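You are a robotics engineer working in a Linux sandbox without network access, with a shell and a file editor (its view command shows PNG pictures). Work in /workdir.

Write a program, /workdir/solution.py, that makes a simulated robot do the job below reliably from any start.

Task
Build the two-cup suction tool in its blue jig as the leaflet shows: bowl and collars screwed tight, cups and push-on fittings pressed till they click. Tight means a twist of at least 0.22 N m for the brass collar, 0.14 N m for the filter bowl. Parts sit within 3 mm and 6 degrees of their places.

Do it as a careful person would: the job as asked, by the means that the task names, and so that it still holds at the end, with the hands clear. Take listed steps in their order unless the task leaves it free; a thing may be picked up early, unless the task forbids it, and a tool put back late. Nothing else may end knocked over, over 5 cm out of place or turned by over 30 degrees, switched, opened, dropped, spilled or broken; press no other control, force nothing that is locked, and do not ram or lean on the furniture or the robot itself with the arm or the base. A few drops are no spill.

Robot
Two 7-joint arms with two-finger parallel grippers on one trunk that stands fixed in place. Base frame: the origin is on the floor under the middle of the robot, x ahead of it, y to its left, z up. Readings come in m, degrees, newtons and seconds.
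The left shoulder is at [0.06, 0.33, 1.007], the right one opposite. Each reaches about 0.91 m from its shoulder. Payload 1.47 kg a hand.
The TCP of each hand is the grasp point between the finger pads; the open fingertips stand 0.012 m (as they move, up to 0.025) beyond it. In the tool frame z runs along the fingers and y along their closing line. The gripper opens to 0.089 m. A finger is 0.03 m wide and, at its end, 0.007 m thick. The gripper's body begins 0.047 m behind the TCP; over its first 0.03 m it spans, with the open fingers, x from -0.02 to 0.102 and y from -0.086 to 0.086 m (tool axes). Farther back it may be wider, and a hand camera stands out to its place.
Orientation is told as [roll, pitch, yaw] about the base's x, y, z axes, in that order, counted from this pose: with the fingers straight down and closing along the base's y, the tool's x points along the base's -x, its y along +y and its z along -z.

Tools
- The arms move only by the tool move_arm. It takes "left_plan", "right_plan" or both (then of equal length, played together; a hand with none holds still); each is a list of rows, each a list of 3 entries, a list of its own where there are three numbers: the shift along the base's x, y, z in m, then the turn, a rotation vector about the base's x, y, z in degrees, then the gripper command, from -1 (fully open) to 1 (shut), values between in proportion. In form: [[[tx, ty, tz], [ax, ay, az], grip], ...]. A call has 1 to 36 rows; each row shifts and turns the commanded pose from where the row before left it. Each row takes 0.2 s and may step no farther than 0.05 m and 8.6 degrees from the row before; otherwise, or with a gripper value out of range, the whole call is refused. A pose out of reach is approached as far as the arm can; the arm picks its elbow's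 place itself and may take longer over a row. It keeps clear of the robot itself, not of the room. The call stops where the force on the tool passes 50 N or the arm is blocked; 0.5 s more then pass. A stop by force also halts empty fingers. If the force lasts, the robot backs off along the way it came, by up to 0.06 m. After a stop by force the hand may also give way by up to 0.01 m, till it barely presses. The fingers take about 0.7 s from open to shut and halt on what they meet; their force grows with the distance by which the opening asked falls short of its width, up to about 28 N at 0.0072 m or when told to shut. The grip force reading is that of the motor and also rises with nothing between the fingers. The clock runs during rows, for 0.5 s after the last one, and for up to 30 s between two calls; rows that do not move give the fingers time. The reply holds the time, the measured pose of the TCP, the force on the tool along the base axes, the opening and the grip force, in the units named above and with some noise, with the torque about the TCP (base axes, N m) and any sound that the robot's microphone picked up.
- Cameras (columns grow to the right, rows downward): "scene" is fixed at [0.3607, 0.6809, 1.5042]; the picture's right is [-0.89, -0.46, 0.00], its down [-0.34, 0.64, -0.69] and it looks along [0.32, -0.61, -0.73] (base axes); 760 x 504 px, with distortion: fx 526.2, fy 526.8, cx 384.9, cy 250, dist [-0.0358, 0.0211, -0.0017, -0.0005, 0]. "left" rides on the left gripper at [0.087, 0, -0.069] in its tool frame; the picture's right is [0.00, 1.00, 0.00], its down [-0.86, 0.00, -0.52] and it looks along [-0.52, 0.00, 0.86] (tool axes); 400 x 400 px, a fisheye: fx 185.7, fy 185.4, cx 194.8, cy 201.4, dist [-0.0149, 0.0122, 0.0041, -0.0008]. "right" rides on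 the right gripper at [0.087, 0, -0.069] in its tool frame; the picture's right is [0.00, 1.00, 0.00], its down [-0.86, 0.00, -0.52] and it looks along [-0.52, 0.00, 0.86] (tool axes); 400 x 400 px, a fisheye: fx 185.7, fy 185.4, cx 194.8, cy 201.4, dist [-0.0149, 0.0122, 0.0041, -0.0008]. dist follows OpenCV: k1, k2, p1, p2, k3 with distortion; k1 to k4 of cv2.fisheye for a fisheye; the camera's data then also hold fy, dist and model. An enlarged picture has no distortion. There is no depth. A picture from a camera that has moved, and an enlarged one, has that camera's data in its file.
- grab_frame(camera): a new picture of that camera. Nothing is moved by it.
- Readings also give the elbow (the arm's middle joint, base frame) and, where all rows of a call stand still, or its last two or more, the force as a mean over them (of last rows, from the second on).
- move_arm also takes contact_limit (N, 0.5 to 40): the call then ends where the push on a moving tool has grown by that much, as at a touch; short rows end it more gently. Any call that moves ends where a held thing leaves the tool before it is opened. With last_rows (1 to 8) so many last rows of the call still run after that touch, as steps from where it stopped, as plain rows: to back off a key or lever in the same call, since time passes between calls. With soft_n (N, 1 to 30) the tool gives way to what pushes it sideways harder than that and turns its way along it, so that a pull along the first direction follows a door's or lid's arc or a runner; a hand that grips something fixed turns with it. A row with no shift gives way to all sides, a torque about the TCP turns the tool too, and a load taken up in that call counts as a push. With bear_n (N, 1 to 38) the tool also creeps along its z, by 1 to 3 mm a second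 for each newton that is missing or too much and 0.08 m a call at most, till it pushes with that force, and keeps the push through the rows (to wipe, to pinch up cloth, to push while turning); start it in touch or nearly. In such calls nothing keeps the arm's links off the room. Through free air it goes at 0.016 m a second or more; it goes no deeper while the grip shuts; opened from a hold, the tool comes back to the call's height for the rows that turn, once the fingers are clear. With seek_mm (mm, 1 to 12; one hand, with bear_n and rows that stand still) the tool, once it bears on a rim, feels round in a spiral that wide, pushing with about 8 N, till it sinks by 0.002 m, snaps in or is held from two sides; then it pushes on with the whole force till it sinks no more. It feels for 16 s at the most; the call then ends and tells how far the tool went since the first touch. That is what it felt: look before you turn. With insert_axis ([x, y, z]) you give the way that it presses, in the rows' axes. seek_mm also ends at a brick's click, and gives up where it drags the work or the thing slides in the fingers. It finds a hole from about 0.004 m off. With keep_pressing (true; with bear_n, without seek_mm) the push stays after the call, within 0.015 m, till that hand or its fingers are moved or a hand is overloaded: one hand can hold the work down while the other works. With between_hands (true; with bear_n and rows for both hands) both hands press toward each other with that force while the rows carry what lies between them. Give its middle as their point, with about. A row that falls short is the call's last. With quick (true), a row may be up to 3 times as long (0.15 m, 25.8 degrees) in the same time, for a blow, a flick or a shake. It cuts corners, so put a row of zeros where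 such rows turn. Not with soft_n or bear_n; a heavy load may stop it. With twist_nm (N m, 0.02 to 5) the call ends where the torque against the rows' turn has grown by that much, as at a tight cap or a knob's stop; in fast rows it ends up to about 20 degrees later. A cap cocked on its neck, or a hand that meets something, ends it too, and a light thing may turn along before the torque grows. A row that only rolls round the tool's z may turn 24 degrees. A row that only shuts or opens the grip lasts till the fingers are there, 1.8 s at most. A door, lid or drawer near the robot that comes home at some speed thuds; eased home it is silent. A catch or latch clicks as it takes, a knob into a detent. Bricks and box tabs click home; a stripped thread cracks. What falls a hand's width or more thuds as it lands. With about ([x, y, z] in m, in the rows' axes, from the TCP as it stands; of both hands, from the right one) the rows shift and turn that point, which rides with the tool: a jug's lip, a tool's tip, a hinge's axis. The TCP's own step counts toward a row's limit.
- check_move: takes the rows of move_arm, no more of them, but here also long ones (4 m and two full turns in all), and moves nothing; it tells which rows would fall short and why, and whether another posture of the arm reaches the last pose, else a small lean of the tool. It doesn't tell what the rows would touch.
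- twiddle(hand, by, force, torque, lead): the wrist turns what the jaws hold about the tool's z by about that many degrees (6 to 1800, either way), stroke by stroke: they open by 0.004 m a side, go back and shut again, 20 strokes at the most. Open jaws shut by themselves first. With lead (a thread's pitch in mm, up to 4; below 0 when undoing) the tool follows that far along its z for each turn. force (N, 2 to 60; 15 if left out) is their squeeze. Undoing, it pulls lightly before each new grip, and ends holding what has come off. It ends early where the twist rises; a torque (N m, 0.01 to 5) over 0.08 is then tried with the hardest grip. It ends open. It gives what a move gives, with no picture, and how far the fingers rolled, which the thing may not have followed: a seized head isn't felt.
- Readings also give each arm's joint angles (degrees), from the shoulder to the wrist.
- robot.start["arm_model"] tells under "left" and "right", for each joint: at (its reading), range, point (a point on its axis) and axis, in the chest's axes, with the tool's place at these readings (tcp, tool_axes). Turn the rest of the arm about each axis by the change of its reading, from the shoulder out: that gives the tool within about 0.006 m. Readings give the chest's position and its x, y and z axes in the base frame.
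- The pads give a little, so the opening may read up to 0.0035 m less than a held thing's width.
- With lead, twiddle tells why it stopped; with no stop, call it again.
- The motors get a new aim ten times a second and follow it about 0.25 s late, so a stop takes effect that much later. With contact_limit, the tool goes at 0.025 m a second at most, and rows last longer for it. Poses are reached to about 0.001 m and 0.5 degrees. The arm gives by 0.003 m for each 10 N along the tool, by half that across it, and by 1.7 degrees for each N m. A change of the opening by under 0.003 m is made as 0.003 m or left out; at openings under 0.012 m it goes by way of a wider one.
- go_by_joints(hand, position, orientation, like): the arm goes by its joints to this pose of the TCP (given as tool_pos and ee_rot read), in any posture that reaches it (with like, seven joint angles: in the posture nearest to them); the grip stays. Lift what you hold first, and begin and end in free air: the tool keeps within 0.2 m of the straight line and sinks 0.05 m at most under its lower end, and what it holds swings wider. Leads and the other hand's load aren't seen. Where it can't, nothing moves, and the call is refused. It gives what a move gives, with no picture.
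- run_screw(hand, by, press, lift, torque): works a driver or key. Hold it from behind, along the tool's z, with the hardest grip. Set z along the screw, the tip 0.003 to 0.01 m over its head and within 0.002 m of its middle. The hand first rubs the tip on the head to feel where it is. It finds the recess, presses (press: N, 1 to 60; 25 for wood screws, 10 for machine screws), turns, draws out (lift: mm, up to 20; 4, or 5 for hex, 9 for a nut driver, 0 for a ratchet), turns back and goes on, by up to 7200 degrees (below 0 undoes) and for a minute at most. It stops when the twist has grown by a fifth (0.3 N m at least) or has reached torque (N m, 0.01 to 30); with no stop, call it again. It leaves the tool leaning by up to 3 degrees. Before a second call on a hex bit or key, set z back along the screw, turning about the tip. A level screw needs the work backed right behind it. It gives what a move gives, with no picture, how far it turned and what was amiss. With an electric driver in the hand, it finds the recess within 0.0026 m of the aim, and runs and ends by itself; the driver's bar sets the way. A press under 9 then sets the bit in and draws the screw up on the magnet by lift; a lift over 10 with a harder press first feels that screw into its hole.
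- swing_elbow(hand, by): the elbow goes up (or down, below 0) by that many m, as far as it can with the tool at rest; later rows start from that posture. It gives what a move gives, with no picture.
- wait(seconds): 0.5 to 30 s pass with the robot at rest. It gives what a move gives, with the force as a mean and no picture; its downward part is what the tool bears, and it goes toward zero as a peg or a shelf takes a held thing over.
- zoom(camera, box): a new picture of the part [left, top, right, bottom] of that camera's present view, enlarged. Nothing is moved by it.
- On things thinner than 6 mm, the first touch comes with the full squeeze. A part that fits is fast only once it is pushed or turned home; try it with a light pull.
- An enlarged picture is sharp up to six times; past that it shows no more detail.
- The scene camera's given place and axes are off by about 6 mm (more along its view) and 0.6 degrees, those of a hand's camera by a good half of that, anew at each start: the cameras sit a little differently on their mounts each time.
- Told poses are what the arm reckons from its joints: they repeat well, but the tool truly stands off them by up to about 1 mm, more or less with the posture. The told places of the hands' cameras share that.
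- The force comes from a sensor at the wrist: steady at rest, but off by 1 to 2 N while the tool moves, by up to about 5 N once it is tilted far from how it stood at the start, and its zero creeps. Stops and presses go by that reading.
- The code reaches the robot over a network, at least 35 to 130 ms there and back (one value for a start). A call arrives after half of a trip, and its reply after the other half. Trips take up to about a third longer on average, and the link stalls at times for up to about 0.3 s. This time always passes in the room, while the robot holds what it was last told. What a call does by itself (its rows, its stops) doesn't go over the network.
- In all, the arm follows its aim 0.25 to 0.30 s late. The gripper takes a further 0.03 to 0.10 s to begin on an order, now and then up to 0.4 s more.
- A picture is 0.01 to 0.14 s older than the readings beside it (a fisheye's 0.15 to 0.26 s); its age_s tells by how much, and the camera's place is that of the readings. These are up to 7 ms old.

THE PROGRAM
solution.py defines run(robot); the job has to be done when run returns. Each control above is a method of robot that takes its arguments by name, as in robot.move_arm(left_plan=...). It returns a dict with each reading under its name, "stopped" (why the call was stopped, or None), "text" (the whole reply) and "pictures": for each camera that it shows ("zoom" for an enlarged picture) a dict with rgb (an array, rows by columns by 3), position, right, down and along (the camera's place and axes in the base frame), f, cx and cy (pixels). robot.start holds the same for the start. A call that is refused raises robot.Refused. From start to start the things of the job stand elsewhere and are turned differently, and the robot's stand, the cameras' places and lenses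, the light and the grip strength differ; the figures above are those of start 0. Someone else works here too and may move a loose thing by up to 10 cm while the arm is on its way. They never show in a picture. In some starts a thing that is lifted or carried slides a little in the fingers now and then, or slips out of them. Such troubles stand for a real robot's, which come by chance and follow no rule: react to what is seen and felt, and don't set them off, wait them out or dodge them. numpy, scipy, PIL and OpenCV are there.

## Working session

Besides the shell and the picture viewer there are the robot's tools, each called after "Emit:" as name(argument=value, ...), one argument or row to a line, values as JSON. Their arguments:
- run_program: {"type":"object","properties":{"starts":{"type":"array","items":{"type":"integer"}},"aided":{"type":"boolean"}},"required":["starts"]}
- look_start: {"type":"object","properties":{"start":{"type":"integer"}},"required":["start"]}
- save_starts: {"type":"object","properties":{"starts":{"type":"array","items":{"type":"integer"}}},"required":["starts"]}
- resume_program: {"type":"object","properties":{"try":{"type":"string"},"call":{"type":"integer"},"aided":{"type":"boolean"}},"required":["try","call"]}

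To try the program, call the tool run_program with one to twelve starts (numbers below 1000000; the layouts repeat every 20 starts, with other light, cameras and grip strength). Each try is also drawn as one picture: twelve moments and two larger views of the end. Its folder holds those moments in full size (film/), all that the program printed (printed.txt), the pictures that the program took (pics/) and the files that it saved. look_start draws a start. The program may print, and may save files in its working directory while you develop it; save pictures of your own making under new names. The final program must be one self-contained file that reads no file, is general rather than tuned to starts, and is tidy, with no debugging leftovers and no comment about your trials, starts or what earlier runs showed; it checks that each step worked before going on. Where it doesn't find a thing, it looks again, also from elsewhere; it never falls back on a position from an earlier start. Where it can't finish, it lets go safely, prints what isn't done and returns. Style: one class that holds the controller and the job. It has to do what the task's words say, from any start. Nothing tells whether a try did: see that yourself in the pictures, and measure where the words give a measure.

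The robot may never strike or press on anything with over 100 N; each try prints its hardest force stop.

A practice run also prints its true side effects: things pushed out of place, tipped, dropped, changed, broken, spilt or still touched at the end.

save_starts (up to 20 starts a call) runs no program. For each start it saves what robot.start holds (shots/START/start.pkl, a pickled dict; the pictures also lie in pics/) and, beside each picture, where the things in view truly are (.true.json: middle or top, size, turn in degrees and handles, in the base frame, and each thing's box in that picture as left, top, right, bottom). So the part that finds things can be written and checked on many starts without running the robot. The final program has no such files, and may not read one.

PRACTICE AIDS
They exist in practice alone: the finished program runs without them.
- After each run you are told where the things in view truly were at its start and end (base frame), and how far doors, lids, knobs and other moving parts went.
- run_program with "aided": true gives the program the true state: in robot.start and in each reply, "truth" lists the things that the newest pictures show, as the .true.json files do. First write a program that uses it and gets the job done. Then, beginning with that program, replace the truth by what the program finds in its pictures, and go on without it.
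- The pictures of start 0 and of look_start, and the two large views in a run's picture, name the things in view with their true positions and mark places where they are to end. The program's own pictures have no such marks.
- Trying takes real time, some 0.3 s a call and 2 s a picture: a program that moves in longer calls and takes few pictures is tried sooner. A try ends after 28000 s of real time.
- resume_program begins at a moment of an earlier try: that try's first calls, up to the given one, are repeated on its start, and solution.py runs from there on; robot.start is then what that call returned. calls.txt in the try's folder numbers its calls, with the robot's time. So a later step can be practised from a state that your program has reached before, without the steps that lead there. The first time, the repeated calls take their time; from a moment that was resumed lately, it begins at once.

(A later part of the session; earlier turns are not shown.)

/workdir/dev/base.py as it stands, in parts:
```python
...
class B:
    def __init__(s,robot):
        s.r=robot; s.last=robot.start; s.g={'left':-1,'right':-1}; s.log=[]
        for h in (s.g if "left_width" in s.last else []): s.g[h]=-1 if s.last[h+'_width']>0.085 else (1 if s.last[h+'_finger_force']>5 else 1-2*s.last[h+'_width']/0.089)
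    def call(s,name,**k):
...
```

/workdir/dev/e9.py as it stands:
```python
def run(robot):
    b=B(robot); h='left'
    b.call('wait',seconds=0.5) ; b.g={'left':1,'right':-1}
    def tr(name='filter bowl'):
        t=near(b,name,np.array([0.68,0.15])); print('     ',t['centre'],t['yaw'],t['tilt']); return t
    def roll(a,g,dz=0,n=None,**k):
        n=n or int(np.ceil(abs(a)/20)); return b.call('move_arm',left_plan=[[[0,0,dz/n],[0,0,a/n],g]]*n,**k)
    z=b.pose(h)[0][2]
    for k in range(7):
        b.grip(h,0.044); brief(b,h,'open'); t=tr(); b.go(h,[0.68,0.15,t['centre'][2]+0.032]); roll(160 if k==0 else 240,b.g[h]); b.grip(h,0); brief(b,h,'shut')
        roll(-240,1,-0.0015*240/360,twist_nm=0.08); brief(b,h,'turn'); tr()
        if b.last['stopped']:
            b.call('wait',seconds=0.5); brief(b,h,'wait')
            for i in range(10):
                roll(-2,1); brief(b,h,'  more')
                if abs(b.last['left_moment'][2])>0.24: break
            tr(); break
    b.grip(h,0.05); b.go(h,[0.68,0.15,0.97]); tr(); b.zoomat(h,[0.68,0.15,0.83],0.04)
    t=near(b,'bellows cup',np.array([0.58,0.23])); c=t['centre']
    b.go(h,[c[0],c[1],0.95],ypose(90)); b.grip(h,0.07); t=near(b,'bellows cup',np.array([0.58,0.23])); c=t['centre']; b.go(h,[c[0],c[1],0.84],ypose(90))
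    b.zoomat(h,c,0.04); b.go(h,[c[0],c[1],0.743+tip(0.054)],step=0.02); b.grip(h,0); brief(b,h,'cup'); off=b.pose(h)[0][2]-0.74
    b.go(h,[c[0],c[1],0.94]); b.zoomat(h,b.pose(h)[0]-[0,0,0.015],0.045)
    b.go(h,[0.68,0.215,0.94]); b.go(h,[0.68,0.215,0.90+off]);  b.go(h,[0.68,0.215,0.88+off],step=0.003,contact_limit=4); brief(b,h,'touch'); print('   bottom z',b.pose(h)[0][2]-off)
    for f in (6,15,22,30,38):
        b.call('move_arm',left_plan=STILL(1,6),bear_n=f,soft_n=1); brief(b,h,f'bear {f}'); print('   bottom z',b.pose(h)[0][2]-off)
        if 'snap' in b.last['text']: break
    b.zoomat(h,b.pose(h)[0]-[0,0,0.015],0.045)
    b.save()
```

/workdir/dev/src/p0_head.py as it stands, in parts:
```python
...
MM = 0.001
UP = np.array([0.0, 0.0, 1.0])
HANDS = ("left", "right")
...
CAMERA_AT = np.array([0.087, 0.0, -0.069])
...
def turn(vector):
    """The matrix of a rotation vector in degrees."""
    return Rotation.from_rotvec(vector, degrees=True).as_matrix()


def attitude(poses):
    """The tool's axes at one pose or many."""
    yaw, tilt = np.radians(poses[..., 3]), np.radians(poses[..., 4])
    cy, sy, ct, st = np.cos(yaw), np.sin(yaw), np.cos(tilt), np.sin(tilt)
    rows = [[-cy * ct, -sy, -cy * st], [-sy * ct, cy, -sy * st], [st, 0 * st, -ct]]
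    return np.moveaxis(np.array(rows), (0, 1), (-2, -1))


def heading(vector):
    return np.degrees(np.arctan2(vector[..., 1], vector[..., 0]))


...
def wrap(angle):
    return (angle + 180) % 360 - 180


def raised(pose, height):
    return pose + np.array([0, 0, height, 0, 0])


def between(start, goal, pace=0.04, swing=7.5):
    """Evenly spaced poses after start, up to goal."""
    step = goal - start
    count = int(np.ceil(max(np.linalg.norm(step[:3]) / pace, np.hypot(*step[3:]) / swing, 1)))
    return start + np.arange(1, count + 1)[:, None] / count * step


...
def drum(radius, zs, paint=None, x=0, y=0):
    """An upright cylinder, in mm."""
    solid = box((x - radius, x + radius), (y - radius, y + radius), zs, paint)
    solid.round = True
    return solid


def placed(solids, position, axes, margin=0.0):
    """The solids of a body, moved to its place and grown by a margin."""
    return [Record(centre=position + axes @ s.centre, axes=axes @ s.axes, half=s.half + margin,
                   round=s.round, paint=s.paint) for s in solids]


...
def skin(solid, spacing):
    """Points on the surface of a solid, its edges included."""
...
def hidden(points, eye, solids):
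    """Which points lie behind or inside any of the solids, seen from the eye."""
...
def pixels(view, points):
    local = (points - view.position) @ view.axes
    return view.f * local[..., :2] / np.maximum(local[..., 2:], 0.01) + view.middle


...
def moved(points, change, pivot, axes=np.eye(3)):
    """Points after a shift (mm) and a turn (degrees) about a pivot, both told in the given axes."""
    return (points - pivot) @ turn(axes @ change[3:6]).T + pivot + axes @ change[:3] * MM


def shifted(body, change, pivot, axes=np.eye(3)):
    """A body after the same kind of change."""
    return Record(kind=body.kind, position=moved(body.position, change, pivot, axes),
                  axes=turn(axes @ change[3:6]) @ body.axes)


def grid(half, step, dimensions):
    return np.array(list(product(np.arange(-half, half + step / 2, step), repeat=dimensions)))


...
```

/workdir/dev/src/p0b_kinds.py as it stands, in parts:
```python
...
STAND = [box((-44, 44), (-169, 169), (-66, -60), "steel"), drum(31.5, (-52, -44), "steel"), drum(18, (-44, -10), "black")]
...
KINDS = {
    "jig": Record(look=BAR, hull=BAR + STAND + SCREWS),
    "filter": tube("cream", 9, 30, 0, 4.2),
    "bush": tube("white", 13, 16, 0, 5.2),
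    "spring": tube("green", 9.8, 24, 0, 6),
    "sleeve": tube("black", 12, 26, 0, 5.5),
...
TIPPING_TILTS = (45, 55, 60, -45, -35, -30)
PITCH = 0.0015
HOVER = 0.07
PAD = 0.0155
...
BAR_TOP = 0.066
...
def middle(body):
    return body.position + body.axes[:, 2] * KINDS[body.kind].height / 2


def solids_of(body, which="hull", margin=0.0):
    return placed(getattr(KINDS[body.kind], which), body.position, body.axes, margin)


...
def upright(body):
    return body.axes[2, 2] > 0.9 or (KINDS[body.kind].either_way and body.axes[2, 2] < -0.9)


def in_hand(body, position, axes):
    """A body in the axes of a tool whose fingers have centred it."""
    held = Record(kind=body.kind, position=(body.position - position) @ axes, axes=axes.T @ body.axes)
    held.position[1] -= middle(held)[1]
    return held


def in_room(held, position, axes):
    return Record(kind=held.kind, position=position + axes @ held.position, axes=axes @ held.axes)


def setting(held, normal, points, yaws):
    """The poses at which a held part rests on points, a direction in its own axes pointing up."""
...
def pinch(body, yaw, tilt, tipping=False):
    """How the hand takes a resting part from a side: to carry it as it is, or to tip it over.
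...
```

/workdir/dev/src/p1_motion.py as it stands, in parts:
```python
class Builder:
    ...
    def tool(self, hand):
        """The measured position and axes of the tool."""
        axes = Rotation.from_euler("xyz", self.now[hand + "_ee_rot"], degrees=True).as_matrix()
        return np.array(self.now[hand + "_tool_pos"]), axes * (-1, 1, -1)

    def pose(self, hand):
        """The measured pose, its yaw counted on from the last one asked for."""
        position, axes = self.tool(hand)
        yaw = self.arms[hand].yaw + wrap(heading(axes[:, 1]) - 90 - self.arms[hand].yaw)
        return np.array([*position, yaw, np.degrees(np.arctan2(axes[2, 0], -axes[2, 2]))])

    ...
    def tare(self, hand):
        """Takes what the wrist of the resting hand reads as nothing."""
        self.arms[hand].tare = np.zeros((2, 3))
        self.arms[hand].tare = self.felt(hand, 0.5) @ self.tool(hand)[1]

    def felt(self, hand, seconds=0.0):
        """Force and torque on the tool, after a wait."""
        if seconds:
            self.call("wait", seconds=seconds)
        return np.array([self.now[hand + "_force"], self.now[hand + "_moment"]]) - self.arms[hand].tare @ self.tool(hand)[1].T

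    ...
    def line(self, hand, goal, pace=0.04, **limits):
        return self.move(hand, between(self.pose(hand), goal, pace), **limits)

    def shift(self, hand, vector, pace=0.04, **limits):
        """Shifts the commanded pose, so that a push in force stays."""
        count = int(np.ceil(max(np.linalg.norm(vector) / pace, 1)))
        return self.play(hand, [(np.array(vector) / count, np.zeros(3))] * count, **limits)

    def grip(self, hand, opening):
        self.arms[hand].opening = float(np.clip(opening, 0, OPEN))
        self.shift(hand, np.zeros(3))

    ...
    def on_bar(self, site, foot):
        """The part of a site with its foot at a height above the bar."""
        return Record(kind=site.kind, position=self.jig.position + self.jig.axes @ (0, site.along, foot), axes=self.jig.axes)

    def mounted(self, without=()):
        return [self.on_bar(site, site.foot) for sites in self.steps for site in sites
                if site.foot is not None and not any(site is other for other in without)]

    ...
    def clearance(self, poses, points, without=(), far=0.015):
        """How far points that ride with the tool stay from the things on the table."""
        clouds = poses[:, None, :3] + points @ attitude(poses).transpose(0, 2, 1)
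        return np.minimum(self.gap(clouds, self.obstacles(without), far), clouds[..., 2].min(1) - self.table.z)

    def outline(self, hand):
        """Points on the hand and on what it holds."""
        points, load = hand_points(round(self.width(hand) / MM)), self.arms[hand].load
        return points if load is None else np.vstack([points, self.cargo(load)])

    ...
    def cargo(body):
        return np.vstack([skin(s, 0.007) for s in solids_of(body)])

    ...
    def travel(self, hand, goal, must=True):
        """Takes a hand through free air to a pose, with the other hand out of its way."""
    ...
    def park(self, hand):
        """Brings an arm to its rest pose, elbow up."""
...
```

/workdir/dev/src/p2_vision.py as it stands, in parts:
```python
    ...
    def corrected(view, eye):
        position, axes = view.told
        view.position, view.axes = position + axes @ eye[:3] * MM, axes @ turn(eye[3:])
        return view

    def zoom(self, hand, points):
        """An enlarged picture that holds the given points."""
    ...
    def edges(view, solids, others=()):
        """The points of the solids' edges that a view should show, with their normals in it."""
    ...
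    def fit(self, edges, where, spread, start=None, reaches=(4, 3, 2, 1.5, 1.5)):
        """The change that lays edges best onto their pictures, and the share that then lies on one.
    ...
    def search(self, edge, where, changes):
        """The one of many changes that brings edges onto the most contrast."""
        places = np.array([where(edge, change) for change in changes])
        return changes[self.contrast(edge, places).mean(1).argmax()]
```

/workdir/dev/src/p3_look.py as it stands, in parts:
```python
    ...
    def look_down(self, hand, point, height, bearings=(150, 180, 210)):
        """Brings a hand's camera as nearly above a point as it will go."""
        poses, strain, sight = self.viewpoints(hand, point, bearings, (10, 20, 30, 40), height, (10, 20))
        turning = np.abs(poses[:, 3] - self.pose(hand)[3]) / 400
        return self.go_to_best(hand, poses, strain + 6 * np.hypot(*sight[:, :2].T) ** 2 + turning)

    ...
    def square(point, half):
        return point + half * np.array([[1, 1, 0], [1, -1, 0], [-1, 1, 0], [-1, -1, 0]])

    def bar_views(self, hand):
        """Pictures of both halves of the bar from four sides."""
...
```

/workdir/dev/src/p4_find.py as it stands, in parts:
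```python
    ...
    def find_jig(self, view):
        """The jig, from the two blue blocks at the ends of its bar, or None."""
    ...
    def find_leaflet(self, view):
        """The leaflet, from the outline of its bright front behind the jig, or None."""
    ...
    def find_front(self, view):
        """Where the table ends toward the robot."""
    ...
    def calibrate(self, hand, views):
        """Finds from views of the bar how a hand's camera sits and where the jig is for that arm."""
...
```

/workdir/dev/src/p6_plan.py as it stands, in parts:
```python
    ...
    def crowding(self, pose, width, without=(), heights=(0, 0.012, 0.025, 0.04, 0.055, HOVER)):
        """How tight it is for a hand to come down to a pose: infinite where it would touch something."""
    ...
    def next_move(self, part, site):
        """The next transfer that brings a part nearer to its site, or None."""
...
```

```bash
cd /workdir/dev; cat o0.txt; cat > src/p7_act.py <<'EOF'

    # ---- handling: picking up, putting down, fitting, pressing and screwing

    def lower(self, hand, level, pace=0.0015):
        """Lets the tool down to a height or till it touches; tells whether it met nothing."""
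        return self.shift(hand, min(level - self.pose(hand)[2], 0) * UP, pace, contact_limit=5)

    def rise(self, hand, height=HOVER):
        if not self.line(hand, raised(self.pose(hand), height), 0.02):
            raise RuntimeError(f"the {hand} hand was stopped as it rose: {self.now['stopped']}")

    def bear(self, hand, force):
        """Shifts the tool as its give asks for, so that it presses straight down with a force."""
        axes = self.tool(hand)[1]
        self.shift(hand, axes @ ((self.felt(hand)[0] - force * UP) @ axes / STIFFNESS))

    def holding(self, hand):
        arm = self.arms[hand]
        return self.width(hand) > arm.opening + 0.0015 and self.now[hand + "_finger_force"] > 4

    def clasp(self, hand, kind, width):
        """Shuts the fingers on a part, and checks that they hold something of its width."""
        squeeze = KINDS[kind].squeeze
        self.grip(hand, width - squeeze)
        if not width - min(squeeze, 0.005) < self.width(hand) < width + 0.003:
            self.grip(hand, width + 0.012)
            raise RuntimeError(f"the fingers did not close on the {kind}")

    def pick(self, move):
        """Looks at a part from above its grasp and lifts it; tells whether it still lay as planned."""
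        hand, part, planned = move.hand, move.part, copy(move.part)
        self.travel(hand, raised(move.pose, HOVER))
        self.grip(hand, move.opening)
        part.weight = 0.0
        self.take_in(self.zoom(hand, self.square(middle(part), 0.06)))
        if not any(part is other for other in self.loose) or part.kind != planned.kind:
            return False
        alike = np.abs(part.axes[2]) @ np.abs(planned.axes[2]) > 0.9 and upright(part) == upright(planned)
        twist = 0.0
        if not (KINDS[part.kind].round and abs(part.axes[2, 2]) > 0.5):
            axis = np.abs(planned.axes.T @ attitude(move.pose)[:, 1]).argmax()
            twist = wrap(2 * (heading(part.axes[:, axis]) - heading(planned.axes[:, axis]))) / 2
        grasp = pinch(part, move.pose[3] + twist, move.pose[4], move.tipping)
        alike &= KINDS[part.kind].either_way or grasp.normal[2] * move.normal[2] >= -0.1 and abs(grasp.normal[2] - move.normal[2]) < 0.5
        if not alike or abs(twist) > 15 or not np.isfinite(self.crowding(grasp.pose, move.opening, [part])):
            return False
        self.line(hand, raised(grasp.pose, 0.05))
        self.line(hand, grasp.pose, 0.005, contact_limit=6)
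        if self.pose(hand)[2] > grasp.pose[2] + 0.003:
            self.rise(hand)
            raise RuntimeError(f"the fingers met something on their way down to the {part.kind}")
        self.clasp(hand, part.kind, grasp.width)
        self.arms[hand].load, move.normal = in_hand(part, *self.tool(hand)), grasp.normal
        self.loose = [other for other in self.loose if other is not part]
        self.rise(hand)
        return True

    def check_load(self, hand, view):
        """Measures in a picture how the part sits in the fingers."""
        arm = self.arms[hand]
        if not self.holding(hand):
            raise RuntimeError(f"the {arm.load.kind} has left the fingers")
        body, axes = in_room(arm.load, *view.tool), view.tool[1]
        pivot = middle(body)

        def where(edge, change):
            return pixels(view, moved(edge.points, change, pivot, axes))

        edge = self.edges(view, solids_of(body, "look"))
        start = self.search(edge, where, np.array([(x, y, 0, 0, 0, 0) for x, y in product(range(-4, 5), (-1, 0, 1))]))
        change, share = self.fit([edge], where, [3, 1.5, 0.3, 0, 1, 0], start, (3, 2, 2, 1.5))
        body = shifted(body, change, pivot, axes)
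        self.note("load", body.kind, change, share)
        arm.load = Record(kind=body.kind, position=(body.position - view.tool[0]) @ axes, axes=axes.T @ body.axes)

    def check_bar(self, hand, view):
        """Measures in a picture where the bar is as this hand sees it."""
        load, parts = self.arms[hand].load, self.mounted()
        solids = solids_of(self.jig, "look") + [s for part in parts for s in solids_of(part, "look")]
        others = placed(STAND, self.jig.position, self.jig.axes)
        others += [] if load is None else solids_of(in_room(load, *view.tool), margin=0.001)

        def where(edge, change):
            return pixels(view, moved(edge.points, change, self.jig.position))

        edge = self.edges(view, solids, others)
        start = self.search(edge, where, np.pad(grid(4, 0.8, 2), ((0, 0), (0, 4))))
        change, share = self.fit([edge], where, [3, 3, 0.2, 0, 0, 0], start, (3, 2, 2, 1.5))
        self.note("bar", len(edge.points), change, share)
        if share > 0.4:
            self.jig = shifted(self.jig, change * (1, 1, 0, 0, 0, 0), self.jig.position)

    def put_down(self, hand, normal, point, yaw):
        """Sets the held part on a point of the table."""
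        arm = self.arms[hand]
        self.travel(hand, raised(setting(arm.load, normal, point, [yaw])[0], HOVER))
        self.check_load(hand, self.zoom(hand, in_room(Record(kind=None, position=self.cargo(arm.load).T, axes=np.eye(3)), np.zeros((3, 1)), self.tool(hand)[1]).position.T + self.tool(hand)[0]))
        pose = setting(arm.load, normal, point, [yaw])[0]
        self.line(hand, raised(pose, 0.04))
        if self.line(hand, raised(pose, 0.004), 0.005, contact_limit=5):
            self.lower(hand, pose[2] - 0.004, 0.001)
        if self.pose(hand)[2] > pose[2] + 0.006:
            self.rise(hand)
            raise RuntimeError(f"something is in the way where the {arm.load.kind} is to be put down")
        part = in_room(arm.load, *self.tool(hand))
        part.weight = 0.0
        self.let_go(hand, 0.014)
        self.loose.append(part)
        self.rise(hand)
        return part

    def let_go(self, hand, spare):
        self.grip(hand, self.width(hand) + spare)
        self.arms[hand].load = None

    def sight(self, hand, site, above):
        """Looks at a site's pin and the held part together, from a pose backed off from the pin."""
        load, axes = self.arms[hand].load, attitude(above)
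        pin = drum(7, (-6, 0))
        pin.centre += self.on_bar(site, site.entry if site.kind != "bowl" else 0.009).position
        marks = skin(pin, 0.007)
        for back, up in ((0.03, 0.01), (0.045, 0.01), (0.06, 0.01), (0.08, 0.01), (0.06, 0.04), (0.03, 0.06), (0, 0.06)):
            pose = raised(above, up) - np.append(back * axes[:, 2], (0, 0))
            blocked = hidden(marks, pose[:3] + axes @ CAMERA_AT, solids_of(in_room(load, pose[:3], axes), margin=0.002))
            if (not blocked.any() or back > 0.07 or up > 0.01) and self.clearance(pose[None], self.outline(hand))[0] > 0.008:
                if self.travel(hand, pose, must=False):
                    break
        else:
            raise RuntimeError(f"the {hand} arm cannot bring the {site.kind} over its place")
        position, axes = self.tool(hand)
        view = self.zoom(hand, np.vstack([position + 1.1 * self.cargo(load) @ axes.T, self.square(pin.centre, 0.018)]))
        self.check_load(hand, view)
        self.check_bar(hand, view)

    def aim(self, hand, point):
        """Brings the middle of the held part over a point, at its present height."""
        for _ in range(3):
            miss = (point - middle(in_room(self.arms[hand].load, *self.tool(hand)))) * (1, 1, 0)
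            if np.linalg.norm(miss) < 0.0002:
                break
            self.shift(hand, miss)

    def sink(self, hand, level, entry):
        """Lowers a held part over a pin, giving way sideways where it rubs; tells how much is left."""
        stalls = 0
        while stalls < 3:
            before = self.pose(hand)[2]
            stages = ((entry - 0.004, 0.0012), (level + 0.003, 0.005), (level - 0.002, 0.0012))
            free = all(self.lower(hand, stop, pace) for stop, pace in stages if stop < before)
            if not self.holding(hand):
                raise RuntimeError("the part has left the fingers")
            force = self.felt(hand, 0.5)[0]
            self.note("sink", free, (self.pose(hand)[2] - level) / MM, force)
            if free or self.pose(hand)[2] < level + 0.001:
                break
            stalls = stalls + 1 if self.pose(hand)[2] > before - 0.001 else 0
            self.shift(hand, force / (4000, 4000, 3300) - 0.0005 * UP)
        return self.pose(hand)[2] - level

    def fit_on(self, move, site):
        """Lets the held part down on its pin and leaves it there."""
        hand, arm, yaw = move.hand, self.arms[move.hand], move.goal.pose[3]
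        clear = site.entry - site.rest + 0.003

        def goal():
            return setting(arm.load, move.normal, self.on_bar(site, site.rest).position, [yaw])[0]

        self.sight(hand, site, raised(goal(), clear))
        self.travel(hand, raised(goal(), clear))
        self.tare(hand)
        self.heard = ""
        for offset in PECKS:
            self.aim(hand, self.on_bar(site, 0).position + offset)
            left = self.sink(hand, goal()[2] + move.goal.drop, goal()[2] + clear - 0.003)
            if left < max(0.0035, clear - move.goal.drop - 0.025):
                break
            self.shift(hand, (goal()[2] + clear - self.pose(hand)[2]) * UP, 0.005)
        else:
            raise RuntimeError(f"the {site.kind} does not go over its pin")
        self.bear(hand, 0)
        self.let_go(hand, 0.012)
        site.foot = site.rest
        self.rise(hand, max(HOVER, clear + 0.01))

    def come_down(self, hand, site, pose, opening):
        """Brings the open fingers over a mounted part, corrected by a look at it; tells the new pose."""
        self.travel(hand, raised(pose, HOVER))
        self.grip(hand, opening)
        before = self.on_bar(site, site.foot)
        self.check_bar(hand, self.zoom(hand, self.square(middle(before), 0.04)))
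        pose = pose + np.append(self.on_bar(site, site.foot).position - before.position, (0, 0))
        self.line(hand, raised(pose, 0.03))
        self.tare(hand)
        return pose

    def press(self, site):
        """Presses a push fit with the fingertips till it clicks."""
        push = self.push(site)
        if push is None:
            raise RuntimeError(f"no hand can press the {site.kind}")
        hand, pose = push.hand, self.come_down(push.hand, site, push.pose, site.tips)
        if self.line(hand, raised(pose, 0.004), 0.005, contact_limit=5):
            self.lower(hand, pose[2] - 0.006)
        self.note("touch", (self.pose(hand)[2] - pose[2]) / MM, self.felt(hand)[0])
        for force in (8, 12, 16, 20, 24, 28, 32, 36, 39, 42, 44, 46, 46, 46):
            if "snap" in self.heard or "click" in self.heard or self.pose(hand)[2] < pose[2] - 0.008:
                break
            self.bear(hand, force)
            self.note("press", force, (self.pose(hand)[2] - pose[2]) / MM, self.felt(hand)[0], self.heard)
        self.bear(hand, 0)
        self.rise(hand)
        if "snap" not in self.heard and "click" not in self.heard:
            raise RuntimeError(f"the {site.kind} did not click")
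        site.foot = site.seat

    def screw(self, site):
        """Turns a threaded part down, stroke by stroke, till it takes the twist."""
        stroke = self.stroke(site)
        if stroke is None:
            raise RuntimeError(f"no hand can turn the {site.kind}")
        hand, width, first, last = stroke.hand, stroke.grasp.width, stroke.poses[0, 3], stroke.poses[-1, 3]
        self.come_down(hand, site, stroke.poses[0], width + 0.012)
        axis, turned = self.on_bar(site, 0).position, 0.0
        run = 360 * (site.rest - site.seat) / PITCH

        def poses(yaws, foot):
            return setting(stroke.grasp.held, UP, axis + np.outer(foot, UP), yaws)

        def twist():
            force, torque = self.felt(hand, 0.5)
            return torque[2] + np.cross(self.tool(hand)[0] - axis, force)[2]

        if not self.line(hand, poses([first], site.foot)[0], 0.005, contact_limit=6):
            self.rise(hand)
            raise RuntimeError(f"the fingers met something on their way down to the {site.kind}")
        while turned < run + 1500:
            self.tare(hand)
            self.clasp(hand, site.kind, width)
            yaw, torque = first, 0.0
            while yaw > last + 1 and torque < site.twist:
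                axis[:2] += self.felt(hand)[0, :2] / 9000
                pace = 2.5 if torque > 0.08 else 4 if turned > run - 300 else 8
                yaws = np.arange(yaw, last - 0.1, -pace)[:2 if torque > 0.08 else None]
                if len(yaws) < 2:
                    break
                feet = np.maximum(site.foot - (yaw - yaws) / 360 * PITCH, site.seat) - 0.0005
                self.move(hand, poses(yaws[1:], feet[1:]), settle=0, **({} if torque > 0.08 else {"twist_nm": 0.13}))
                stopped = self.now["stopped"]
                torque, now = twist(), self.pose(hand)[3]
                turned, site.foot = turned + yaw - now, max(site.foot - (yaw - now) / 360 * PITCH, site.seat)
                yaw = now
                self.note("turn", turned, torque, self.felt(hand)[0], stopped and stopped[:60], self.heard)
            self.grip(hand, width + 0.012)
            if torque >= site.twist:
                break
            yaws = between(np.append(np.zeros(3), (yaw, 0)), np.append(np.zeros(3), (first, 0)), swing=8.3)[:, 3]
            self.move(hand, poses(yaws, np.full(len(yaws), site.foot)))
        self.rise(hand)
        if torque < site.twist:
            raise RuntimeError(f"the {site.kind} does not come tight")
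        site.foot = site.seat
EOF
python3 - <<'EOF'
p='/workdir/dev/src/p7_act.py'; s=open(p).read()
i=s.index("        self.check_load(hand, self.zoom(hand, in_room(Record"); j=s.index("        pose = setting(arm.load, normal, point, [yaw])[0]")
s=s[:i]+"        self.check_load(hand, self.zoom(hand, self.round_load(hand)))\n"+s[j:]
s=s.replace('''        position, axes = self.tool(hand)
        view = self.zoom(hand, np.vstack([position + 1.1 * self.cargo(load) @ axes.T, self.square(pin.centre, 0.018)]))''','''        view = self.zoom(hand, np.vstack([self.round_load(hand), self.square(pin.centre, 0.018)]))''')
s=s.replace('''    def check_load(self''','''    def round_load(self, hand):
        """Points round the held part, with room for it to have slid."""
        return np.vstack([skin(s, 0.02) for s in solids_of(in_room(self.arms[hand].load, *self.tool(hand)), margin=0.005)])

    def check_load(self''')
open(p,'w').write(s)
p='/workdir/dev/src/p0b_kinds.py'; s=open(p).read()
s=s.replace("PITCH = 0.0015\n","""PECKS = [np.zeros(3)] + [far * turn([0, 0, angle])[0] for far, count in ((0.0018, 6), (0.0036, 9))
                         for angle in np.arange(count) * 360 / count]
STIFFNESS = np.array([6700, 6700, 3300])
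PITCH = 0.0015
""")
open(p,'w').write(s)
EOF
cat > src/p8_job.py <<'EOF'

    # ---- the job

    def get_bearings(self):
        """Finds the jig, the leaflet and the table's edge, and how both hand cameras sit."""
        for hand in HANDS:
            self.park(hand)
        stances = (("left", 0.70, 0.06), ("right", 0.70, 0.0), ("left", 0.62, 0.28), ("right", 0.62, -0.2))
        for hand, x, y in stances:
            point = np.array([x, y, self.table.z])
            if self.look_down(hand, point, 0.46):
                overview = self.zoom(hand, self.square(point, 0.42))
                self.jig = self.jig or self.find_jig(overview)
                self.leaflet = self.jig and self.find_leaflet(overview)
                if self.leaflet:
                    break
        if self.jig is None:
            raise RuntimeError("the jig is not to be seen")
        self.table.front = self.find_front(overview)
        self.table.sides = self.jig.position[1] + np.array([-0.66, 0.66])
        for hand in sorted(HANDS, key=lambda hand: hand != overview.hand):
            if not (self.calibrate(hand, self.bar_views(hand)) or self.calibrate(hand, self.bar_views(hand))):
                raise RuntimeError(f"the {hand} camera does not show the bar well enough")
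            if hand == overview.hand:
                self.table.front = self.find_front(self.corrected(overview, self.arms[hand].eye))
                self.leaflet = self.find_leaflet(overview)
            self.survey(hand)

    def look_at(self, point, height=0.36, half=0.17, hands=None, bearings=(150, 180, 210)):
        """Takes in the table round a point from above, with the nearer hand if it can."""
        for hand in hands or sorted(HANDS, key=lambda hand: np.linalg.norm(point - self.arms[hand].shoulder)):
            if self.arms[hand].load is None and self.look_down(hand, point, height, bearings):
                self.take_in(self.zoom(hand, self.square(point, half)))
                return

    def survey(self, hand, offset=0.0, bearings=(150, 180, 210)):
        """Takes in a hand's half of the table."""
        side = 1 if hand == "left" else -1
        for x, y in ((0.09, 0.13), (0.09, 0.42), (-0.14, 0.42), (-0.14, 0.14)):
            point = self.jig.position + (x, side * (y + offset), -BAR_TOP)
            self.look_at(point, hands=[hand], bearings=bearings)

    def choose(self, sites):
        """A loose part for one of a step's open sites, and that site."""
        wanted = [site for site in sites if site.foot is None]
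        parts = sorted((part for part in self.loose if part.kind == wanted[0].kind), key=lambda part: -part.weight)
        parts = sorted(parts[:len(wanted)], key=lambda part: -(part.position @ self.jig.axes[:, 1]))
        if len(parts) == len(wanted):
            pairs = list(zip(parts, wanted))
        else:
            pairs = list(product(parts, wanted))
        return sorted(pairs, key=lambda pair: np.linalg.norm(pair[0].position - self.on_bar(pair[1], 0).position))

    def hunt(self, kind, near):
        """Looks for a part, first round where it last was and then all over the table."""
        looks = [lambda: self.look_at(near * (1, 1, 0) + self.table.z * UP)] if near is not None else []
        for offset, bearings in ((0, (150, 180, 210)), (-0.12, (60, 90, 270, 300)), (0.08, (30, 330))):
            looks += [lambda hand=hand, how=(offset, bearings): self.survey(hand, *how) for hand in HANDS]
        for look in looks:
            look()
            if any(part.kind == kind for part in self.loose):
                return
        raise RuntimeError(f"no loose {kind} is to be seen")

    def advance(self, sites):
        """Does the next thing that a step of the leaflet needs."""
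        for site in sites:
            if site.foot is not None and not site.done:
                if site.twist:
                    self.screw(site)
                elif site.tips is not None:
                    self.press(site)
                site.done = True
                return
        pairs = self.choose(sites)
        if not pairs:
            self.hunt(sites[0].kind, self.last_seen)
            return
        for part, site in pairs:
            move = self.next_move(part, site)
            if move:
                break
        else:
            raise RuntimeError(f"no hand can take the {site.kind}")
        self.last_seen = middle(part)
        self.note("move", move.hand, part.kind, move.pose, move.goal.pose, move.cost)
        if not self.pick(move):
            return
        if hasattr(move.goal, "result"):
            self.put_down(move.hand, move.normal, middle(move.goal.result) * (1, 1, 0) + self.table.z * UP, move.goal.pose[3])
        else:
            self.fit_on(move, site)

    def build(self):
        self.last_seen = None
        self.get_bearings()
        for sites in self.steps:
            for _ in range(12):
                if all(site.done for site in sites):
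                    break
                self.advance(sites)
        for hand in HANDS:
            self.park(hand)
EOF
cat > src/x_log.py <<'EOF'


import pickle, traceback, time as _time
np.set_printoptions(precision=3, suppress=True, linewidth=200)
NAMES={'guide bush':'bush','stem spring':'spring','stem sleeve':'sleeve','filter element':'filter','brass collar':'collar','bellows cup':'cup','filter bowl':'bowl','vacuum sensor':'sensor','vacuum ejector':'ejector','bronze silencer':'silencer'}
class Logged(Builder):
    def __init__(self, robot):
        self.log = []; self.truth = robot.start.get('truth'); self.notes = open('notes.txt', 'w'); self.states = {}
        outer = self
        class Proxy:
            start = robot.start; Refused = robot.Refused
            def __getattr__(s, name):
                def f(**k):
                    r = getattr(robot, name)(**k)
                    if r.get('pictures'): outer.truth = r.get('truth')
                    outer.calls += 1
                    if r.get('stopped') and not any(w in r['stopped'] for w in ('torque grew', 'push')): outer.note('STOP', r['stopped'][:150])
                    h = [l for l in r['text'].splitlines() if 'heard' in l]
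                    if h: outer.note('HEARD', h)
                    return r
                return f
        self.calls = 0
        super().__init__(Proxy())
    def note(self, *a):
        print(self.calls, round(self.now['time']), *[round(x, 3) if isinstance(x, float) else x for x in a], file=self.notes, flush=True)
    def state(self):
        return pickle.dumps({k: getattr(self, k, None) for k in ('arms', 'table', 'jig', 'leaflet', 'loose', 'steps', 'last_seen', 'heard')})
    def view(self, hand, picture):
        pic = dict(picture); pic['rgb'] = cv2.imencode('.png', pic['rgb'])[1]
        tag = [f.name for f in traceback.extract_stack() if f.name not in ('view', 'zoom')][-1]
        lens = {h: self.arms[h].lens for h in HANDS}
        for h in HANDS: self.arms[h].lens = lens[h] and {k: v for k, v in lens[h].items() if k in ('f', 'cx', 'cy')}
        self.log.append(dict(tag=tag, hand=hand, pic=pic, tool=self.tool(hand), width=self.width(hand), truth=self.truth,
                             q=self.now[hand + '_joint angles'], call=self.calls, state=self.state(), time=self.now['time']))
        return super().view(hand, picture)
    def take_in(self, view):
        super().take_in(view)
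        T = [t for t in self.truth or [] if t['name'] in NAMES]
        for p in self.loose:
            if p.weight and T and getattr(p, 'told', None) is not p.position:
                p.told = p.position
                t = min(T, key=lambda t: np.linalg.norm(middle(p) - t['centre'])); e = (middle(p) - t['centre']) / MM
                if np.linalg.norm(e) > 3.5 or NAMES[t['name']] != p.kind: self.note('MISFIND', len(self.log) - 1, p.kind, t['name'], e, p.quality, p.weight)
    def advance(self, sites):
        self.states[self.calls] = self.state(); self.note('advance', sites[0].kind, len(self.loose))
        return super().advance(sites)
    def save(self):
        pickle.dump(self.log, open('log.pkl', 'wb')); pickle.dump(self.states, open('states.pkl', 'wb'))
EOF
cat > src/x_run.py <<'EOF'

def run(robot):
    b = Logged(robot)
    try: b.build()
    except Exception as e:
        b.note(traceback.format_exc()); print('FAILED', b.calls, repr(e)[:150])
    b.save()
EOF
cat > mk.sh <<'EOF'
cd /workdir/dev; python3 build.py ../solution.py p0_head.py p0b_kinds.py p1_motion.py p2_vision.py p3_look.py p4_find.py p5_parts.py p6_plan.py p7_act.py p8_job.py x_log.py ${1:-x_run.py} && python3 -c "import ast;ast.parse(open('/workdir/solution.py').read())" && wc -l ../solution.py
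EOF
sh mk.sh
```

```text
== start 0 [0.68 0.09 0.81]
filter   | l [0.7  0.41] 172/0 > [0.68 0.15] 135/0 c0.2 0s d0
bowl     | l [ 0.57 -0.13] 212/45 > [ 0.49 -0.08] 220/-45 c1.9 0s | l [ 0.48 -0.09] 265/0 > [0.68 0.15] 270/-0 c0.0 0s d0 || l 160..20/-0
sensor   | l [0.54 0.38] 32/-30 > [ 0.49 -0.16] 60/60 c3.9 1s | l [ 0.48 -0.18] 210/10 > [0.68 0.09] 210/10 c0.1 0s d0 || l 30/0 c0.4
ejector  | l [0.53 0.01] 47/45 > [0.49 0.03] 100/-45 c2.4 2s | l [0.48 0.05] 100/10 > [0.68 0.03] 90/10 c0.4 0s d0 || l 135/10 c0.7
silencer NONE || l 15/-15 c0.7
bush     | l [0.74 0.36] 184/10 > [0.68 0.21] 180/10 c2.4 5s d22
bush     | r [ 0.58 -0.22] 198/10 > [ 0.68 -0.04] 195/10 c2.4 5s d22
spring   | l [0.61 0.33] 178/10 > [0.68 0.21] 180/10 c1.9 4s d2
spring   | r [0.53 0.13] 210/10 > [ 0.68 -0.04] 210/10 c1.9 5s d2
sleeve   | l [0.57 0.15] 157/20 > [0.68 0.22] 165/20 c0.5 0s d0
sleeve   | l [0.79 0.08] 154/20 > [ 0.68 -0.03] 150/20 c0.6 0s d0
collar   | l [0.75 0.3 ] 191/10 > [0.68 0.21] 195/10 c0.2 0s d0 || l 330..10/-0
collar   | r [ 0.77 -0.12] 197/20 > [ 0.68 -0.04] 195/20 c0.4 0s d0 || r 270..140/10
cup      | l [0.58 0.23] 223/0 > [0.68 0.21] 225/0 c0.0 0s d0 || l 45/0 c0.3
cup      | r [ 0.68 -0.28] 188/10 > [ 0.68 -0.04] 195/10 c0.2 0s d0 || r 60/-15 c1.0
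1689 ../solution.py
```

Emit:
run_program(
  starts=[0,3,9],
  aided=true,
)

```text
start 0: the program ran to its end; ended at 844 s after 655 calls; force stops 0; side effects: none; picture: runs/017_start0/film.png
truly, at the start (base frame, m): guide bush middle [0.741, 0.364, 0.748], turned -86.0 degrees; stem spring middle [0.615, 0.33, 0.752], turned -62.0 degrees; stem sleeve middle [0.571, 0.147, 0.753], turned 82.0 degrees; guide bush middle [0.58, -0.223, 0.748], turned 138.0 degrees; stem spring middle [0.527, 0.132, 0.752], turned -135.0 degrees; stem sleeve middle [0.79, 0.083, 0.753], turned -176.0 degrees; filter element middle [0.705, 0.412, 0.755], turned 67.0 degrees; brass collar middle [0.748, 0.302, 0.746], turned -94.0 degrees; bellows cup middle [0.577, 0.233, 0.752], turned 13.0 degrees; brass collar middle [0.777, -0.123, 0.746], turned -43.0 degrees; bellows cup middle [0.68, -0.283, 0.752], turned -157.0 degrees; filter bowl middle [0.584, -0.12, 0.757], turned -148.0 degrees; vacuum sensor middle [0.552, 0.385, 0.752], turned -148.0 degrees; vacuum ejector middle [0.521, 0.005, 0.753], turned 47.0 degrees; bronze silencer middle [0.766, -0.062, 0.749], turned -165.0 degrees; tool bar middle [0.68, 0.09, 0.825], turned -90.0 degrees
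truly, at the end (base frame, m): guide bush middle [0.741, 0.364, 0.748], turned -86.0 degrees; stem spring middle [0.615, 0.33, 0.752], turned -62.0 degrees; stem sleeve middle [0.571, 0.147, 0.753], turned 82.0 degrees; guide bush middle [0.58, -0.223, 0.748], turned 138.0 degrees; stem spring middle [0.527, 0.132, 0.752], turned -135.0 degrees; stem sleeve middle [0.79, 0.083, 0.753], turned -176.0 degrees; filter element middle [0.68, 0.15, 0.83], turned 34.0 degrees; brass collar middle [0.748, 0.302, 0.746], turned -94.0 degrees; bellows cup middle [0.577, 0.233, 0.752], turned 13.0 degrees; brass collar middle [0.777, -0.123, 0.746], turned -43.0 degrees; bellows cup middle [0.68, -0.283, 0.752], turned -157.0 degrees; filter bowl middle [0.68, 0.15, 0.83], turned 45.0 degrees; vacuum sensor middle [0.68, 0.09, 0.824], turned 61.0 degrees; vacuum ejector middle [0.68, 0.03, 0.824], turned -91.0 degrees; bronze silencer middle [0.766, -0.062, 0.749], turned -165.0 degrees; tool bar middle [0.68, 0.09, 0.825], turned -90.0 degrees
FAILED 655 RuntimeError('no hand can take the silencer')

start 3: the program ran to its end; ended at 1419 s after 1289 calls; force stops 0; side effects: none; picture: runs/017_start3/film.png
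truly, at the start (base frame, m): guide bush middle [0.576, 0.466, 0.748], turned -135.0 degrees; stem spring middle [0.492, -0.004, 0.752], turned 158.0 degrees; stem sleeve middle [0.456, 0.081, 0.753], turned 1.0 degrees; guide bush middle [0.555, -0.028, 0.748], turned -85.0 degrees; stem spring middle [0.645, -0.215, 0.752], turned -120.0 degrees; stem sleeve middle [0.544, 0.058, 0.753], turned -10.0 degrees; filter element middle [0.664, 0.563, 0.755], turned -77.0 degrees; brass collar middle [0.548, 0.124, 0.746], turned 49.0 degrees; bellows cup middle [0.708, 0.389, 0.752], turned -82.0 degrees; brass collar middle [0.579, -0.365, 0.746], turned -175.0 degrees; bellows cup middle [0.469, -0.1, 0.752], turned -21.0 degrees; filter bowl middle [0.585, -0.165, 0.757], turned -148.0 degrees; vacuum sensor middle [0.428, 0.266, 0.752], turned -111.0 degrees; vacuum ejector middle [0.652, -0.153, 0.753], turned -108.0 degrees; bronze silencer middle [0.64, -0.262, 0.749], turned -82.0 degrees; tool bar middle [0.63, 0.09, 0.825], turned -90.0 degrees
truly, at the end (base frame, m): guide bush middle [0.576, 0.466, 0.748], turned -135.0 degrees; stem spring middle [0.492, -0.004, 0.752], turned 158.0 degrees; stem sleeve middle [0.456, 0.081, 0.753], turned 1.0 degrees; guide bush middle [0.555, -0.028, 0.748], turned -85.0 degrees; stem spring middle [0.645, -0.215, 0.752], turned -120.0 degrees; stem sleeve middle [0.544, 0.058, 0.753], turned -10.0 degrees; filter element middle [0.603, 0.151, 0.832], turned -79.0 degrees; brass collar middle [0.548, 0.124, 0.746], turned 49.0 degrees; bellows cup middle [0.708, 0.389, 0.752], turned -82.0 degrees; brass collar middle [0.579, -0.365, 0.746], turned -175.0 degrees; bellows cup middle [0.469, -0.1, 0.752], turned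 -21.0 degrees; filter bowl middle [0.603, 0.152, 0.832], turned 17.0 degrees; vacuum sensor middle [0.428, 0.266, 0.752], turned -111.0 degrees; vacuum ejector middle [0.652, -0.153, 0.753], turned -108.0 degrees; bronze silencer middle [0.64, -0.262, 0.749], turned -82.0 degrees; tool bar middle [0.596, 0.093, 0.822], turned -96.0 degrees
FAILED 1289 RuntimeError('the fingers did not close on the bowl')

start 9: the program ran to its end; ended at 1470 s after 1363 calls; force stops 0; side effects: suction bar tipped; suction bar was pushed out of place; suction bowl is still touched; picture: runs/017_start9/film.png
truly, at the start (base frame, m): guide bush middle [0.7, 0.288, 0.748], turned 64.0 degrees; stem spring middle [0.657, 0.475, 0.752], turned 89.0 degrees; stem sleeve middle [0.794, 0.214, 0.753], turned 121.0 degrees; guide bush middle [0.761, -0.255, 0.748], turned -165.0 degrees; stem spring middle [0.516, -0.271, 0.752], turned -77.0 degrees; stem sleeve middle [0.589, -0.058, 0.753], turned -85.0 degrees; filter element middle [0.563, 0.22, 0.755], turned 52.0 degrees; brass collar middle [0.594, 0.133, 0.746], turned -112.0 degrees; bellows cup middle [0.496, 0.19, 0.752], turned -56.0 degrees; brass collar middle [0.615, -0.217, 0.746], turned 8.0 degrees; bellows cup middle [0.64, -0.301, 0.752], turned -94.0 degrees; filter bowl middle [0.565, 0.327, 0.757], turned -108.0 degrees; vacuum sensor middle [0.801, 0.016, 0.752], turned 63.0 degrees; vacuum ejector middle [0.525, 0.05, 0.753], turned 84.0 degrees; bronze silencer middle [0.559, -0.141, 0.749], turned 75.0 degrees; tool bar middle [0.68, 0.04, 0.825], turned -90.0 degrees
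truly, at the end (base frame, m): guide bush middle [0.7, 0.288, 0.748], turned 64.0 degrees; stem spring middle [0.657, 0.475, 0.752], turned 89.0 degrees; stem sleeve middle [0.794, 0.214, 0.753], turned 121.0 degrees; guide bush middle [0.761, -0.255, 0.748], turned -165.0 degrees; stem spring middle [0.516, -0.271, 0.752], turned -77.0 degrees; stem sleeve middle [0.589, -0.058, 0.753], turned -85.0 degrees; filter element middle [0.652, 0.1, 0.831], turned 70.0 degrees; brass collar middle [0.594, 0.133, 0.746], turned -112.0 degrees; bellows cup middle [0.496, 0.19, 0.752], turned -56.0 degrees; brass collar middle [0.615, -0.217, 0.746], turned 8.0 degrees; bellows cup middle [0.64, -0.301, 0.752], turned -94.0 degrees; filter bowl middle [0.652, 0.1, 0.831], turned 99.0 degrees; vacuum sensor middle [0.801, 0.016, 0.752], turned 63.0 degrees; vacuum ejector middle [0.525, 0.05, 0.753], turned 84.0 degrees; bronze silencer middle [0.559, -0.141, 0.749], turned 75.0 degrees; tool bar middle [0.657, 0.04, 0.829], turned -89.0 degrees
FAILED 1363 RuntimeError('the fingers did not close on the bowl')
```

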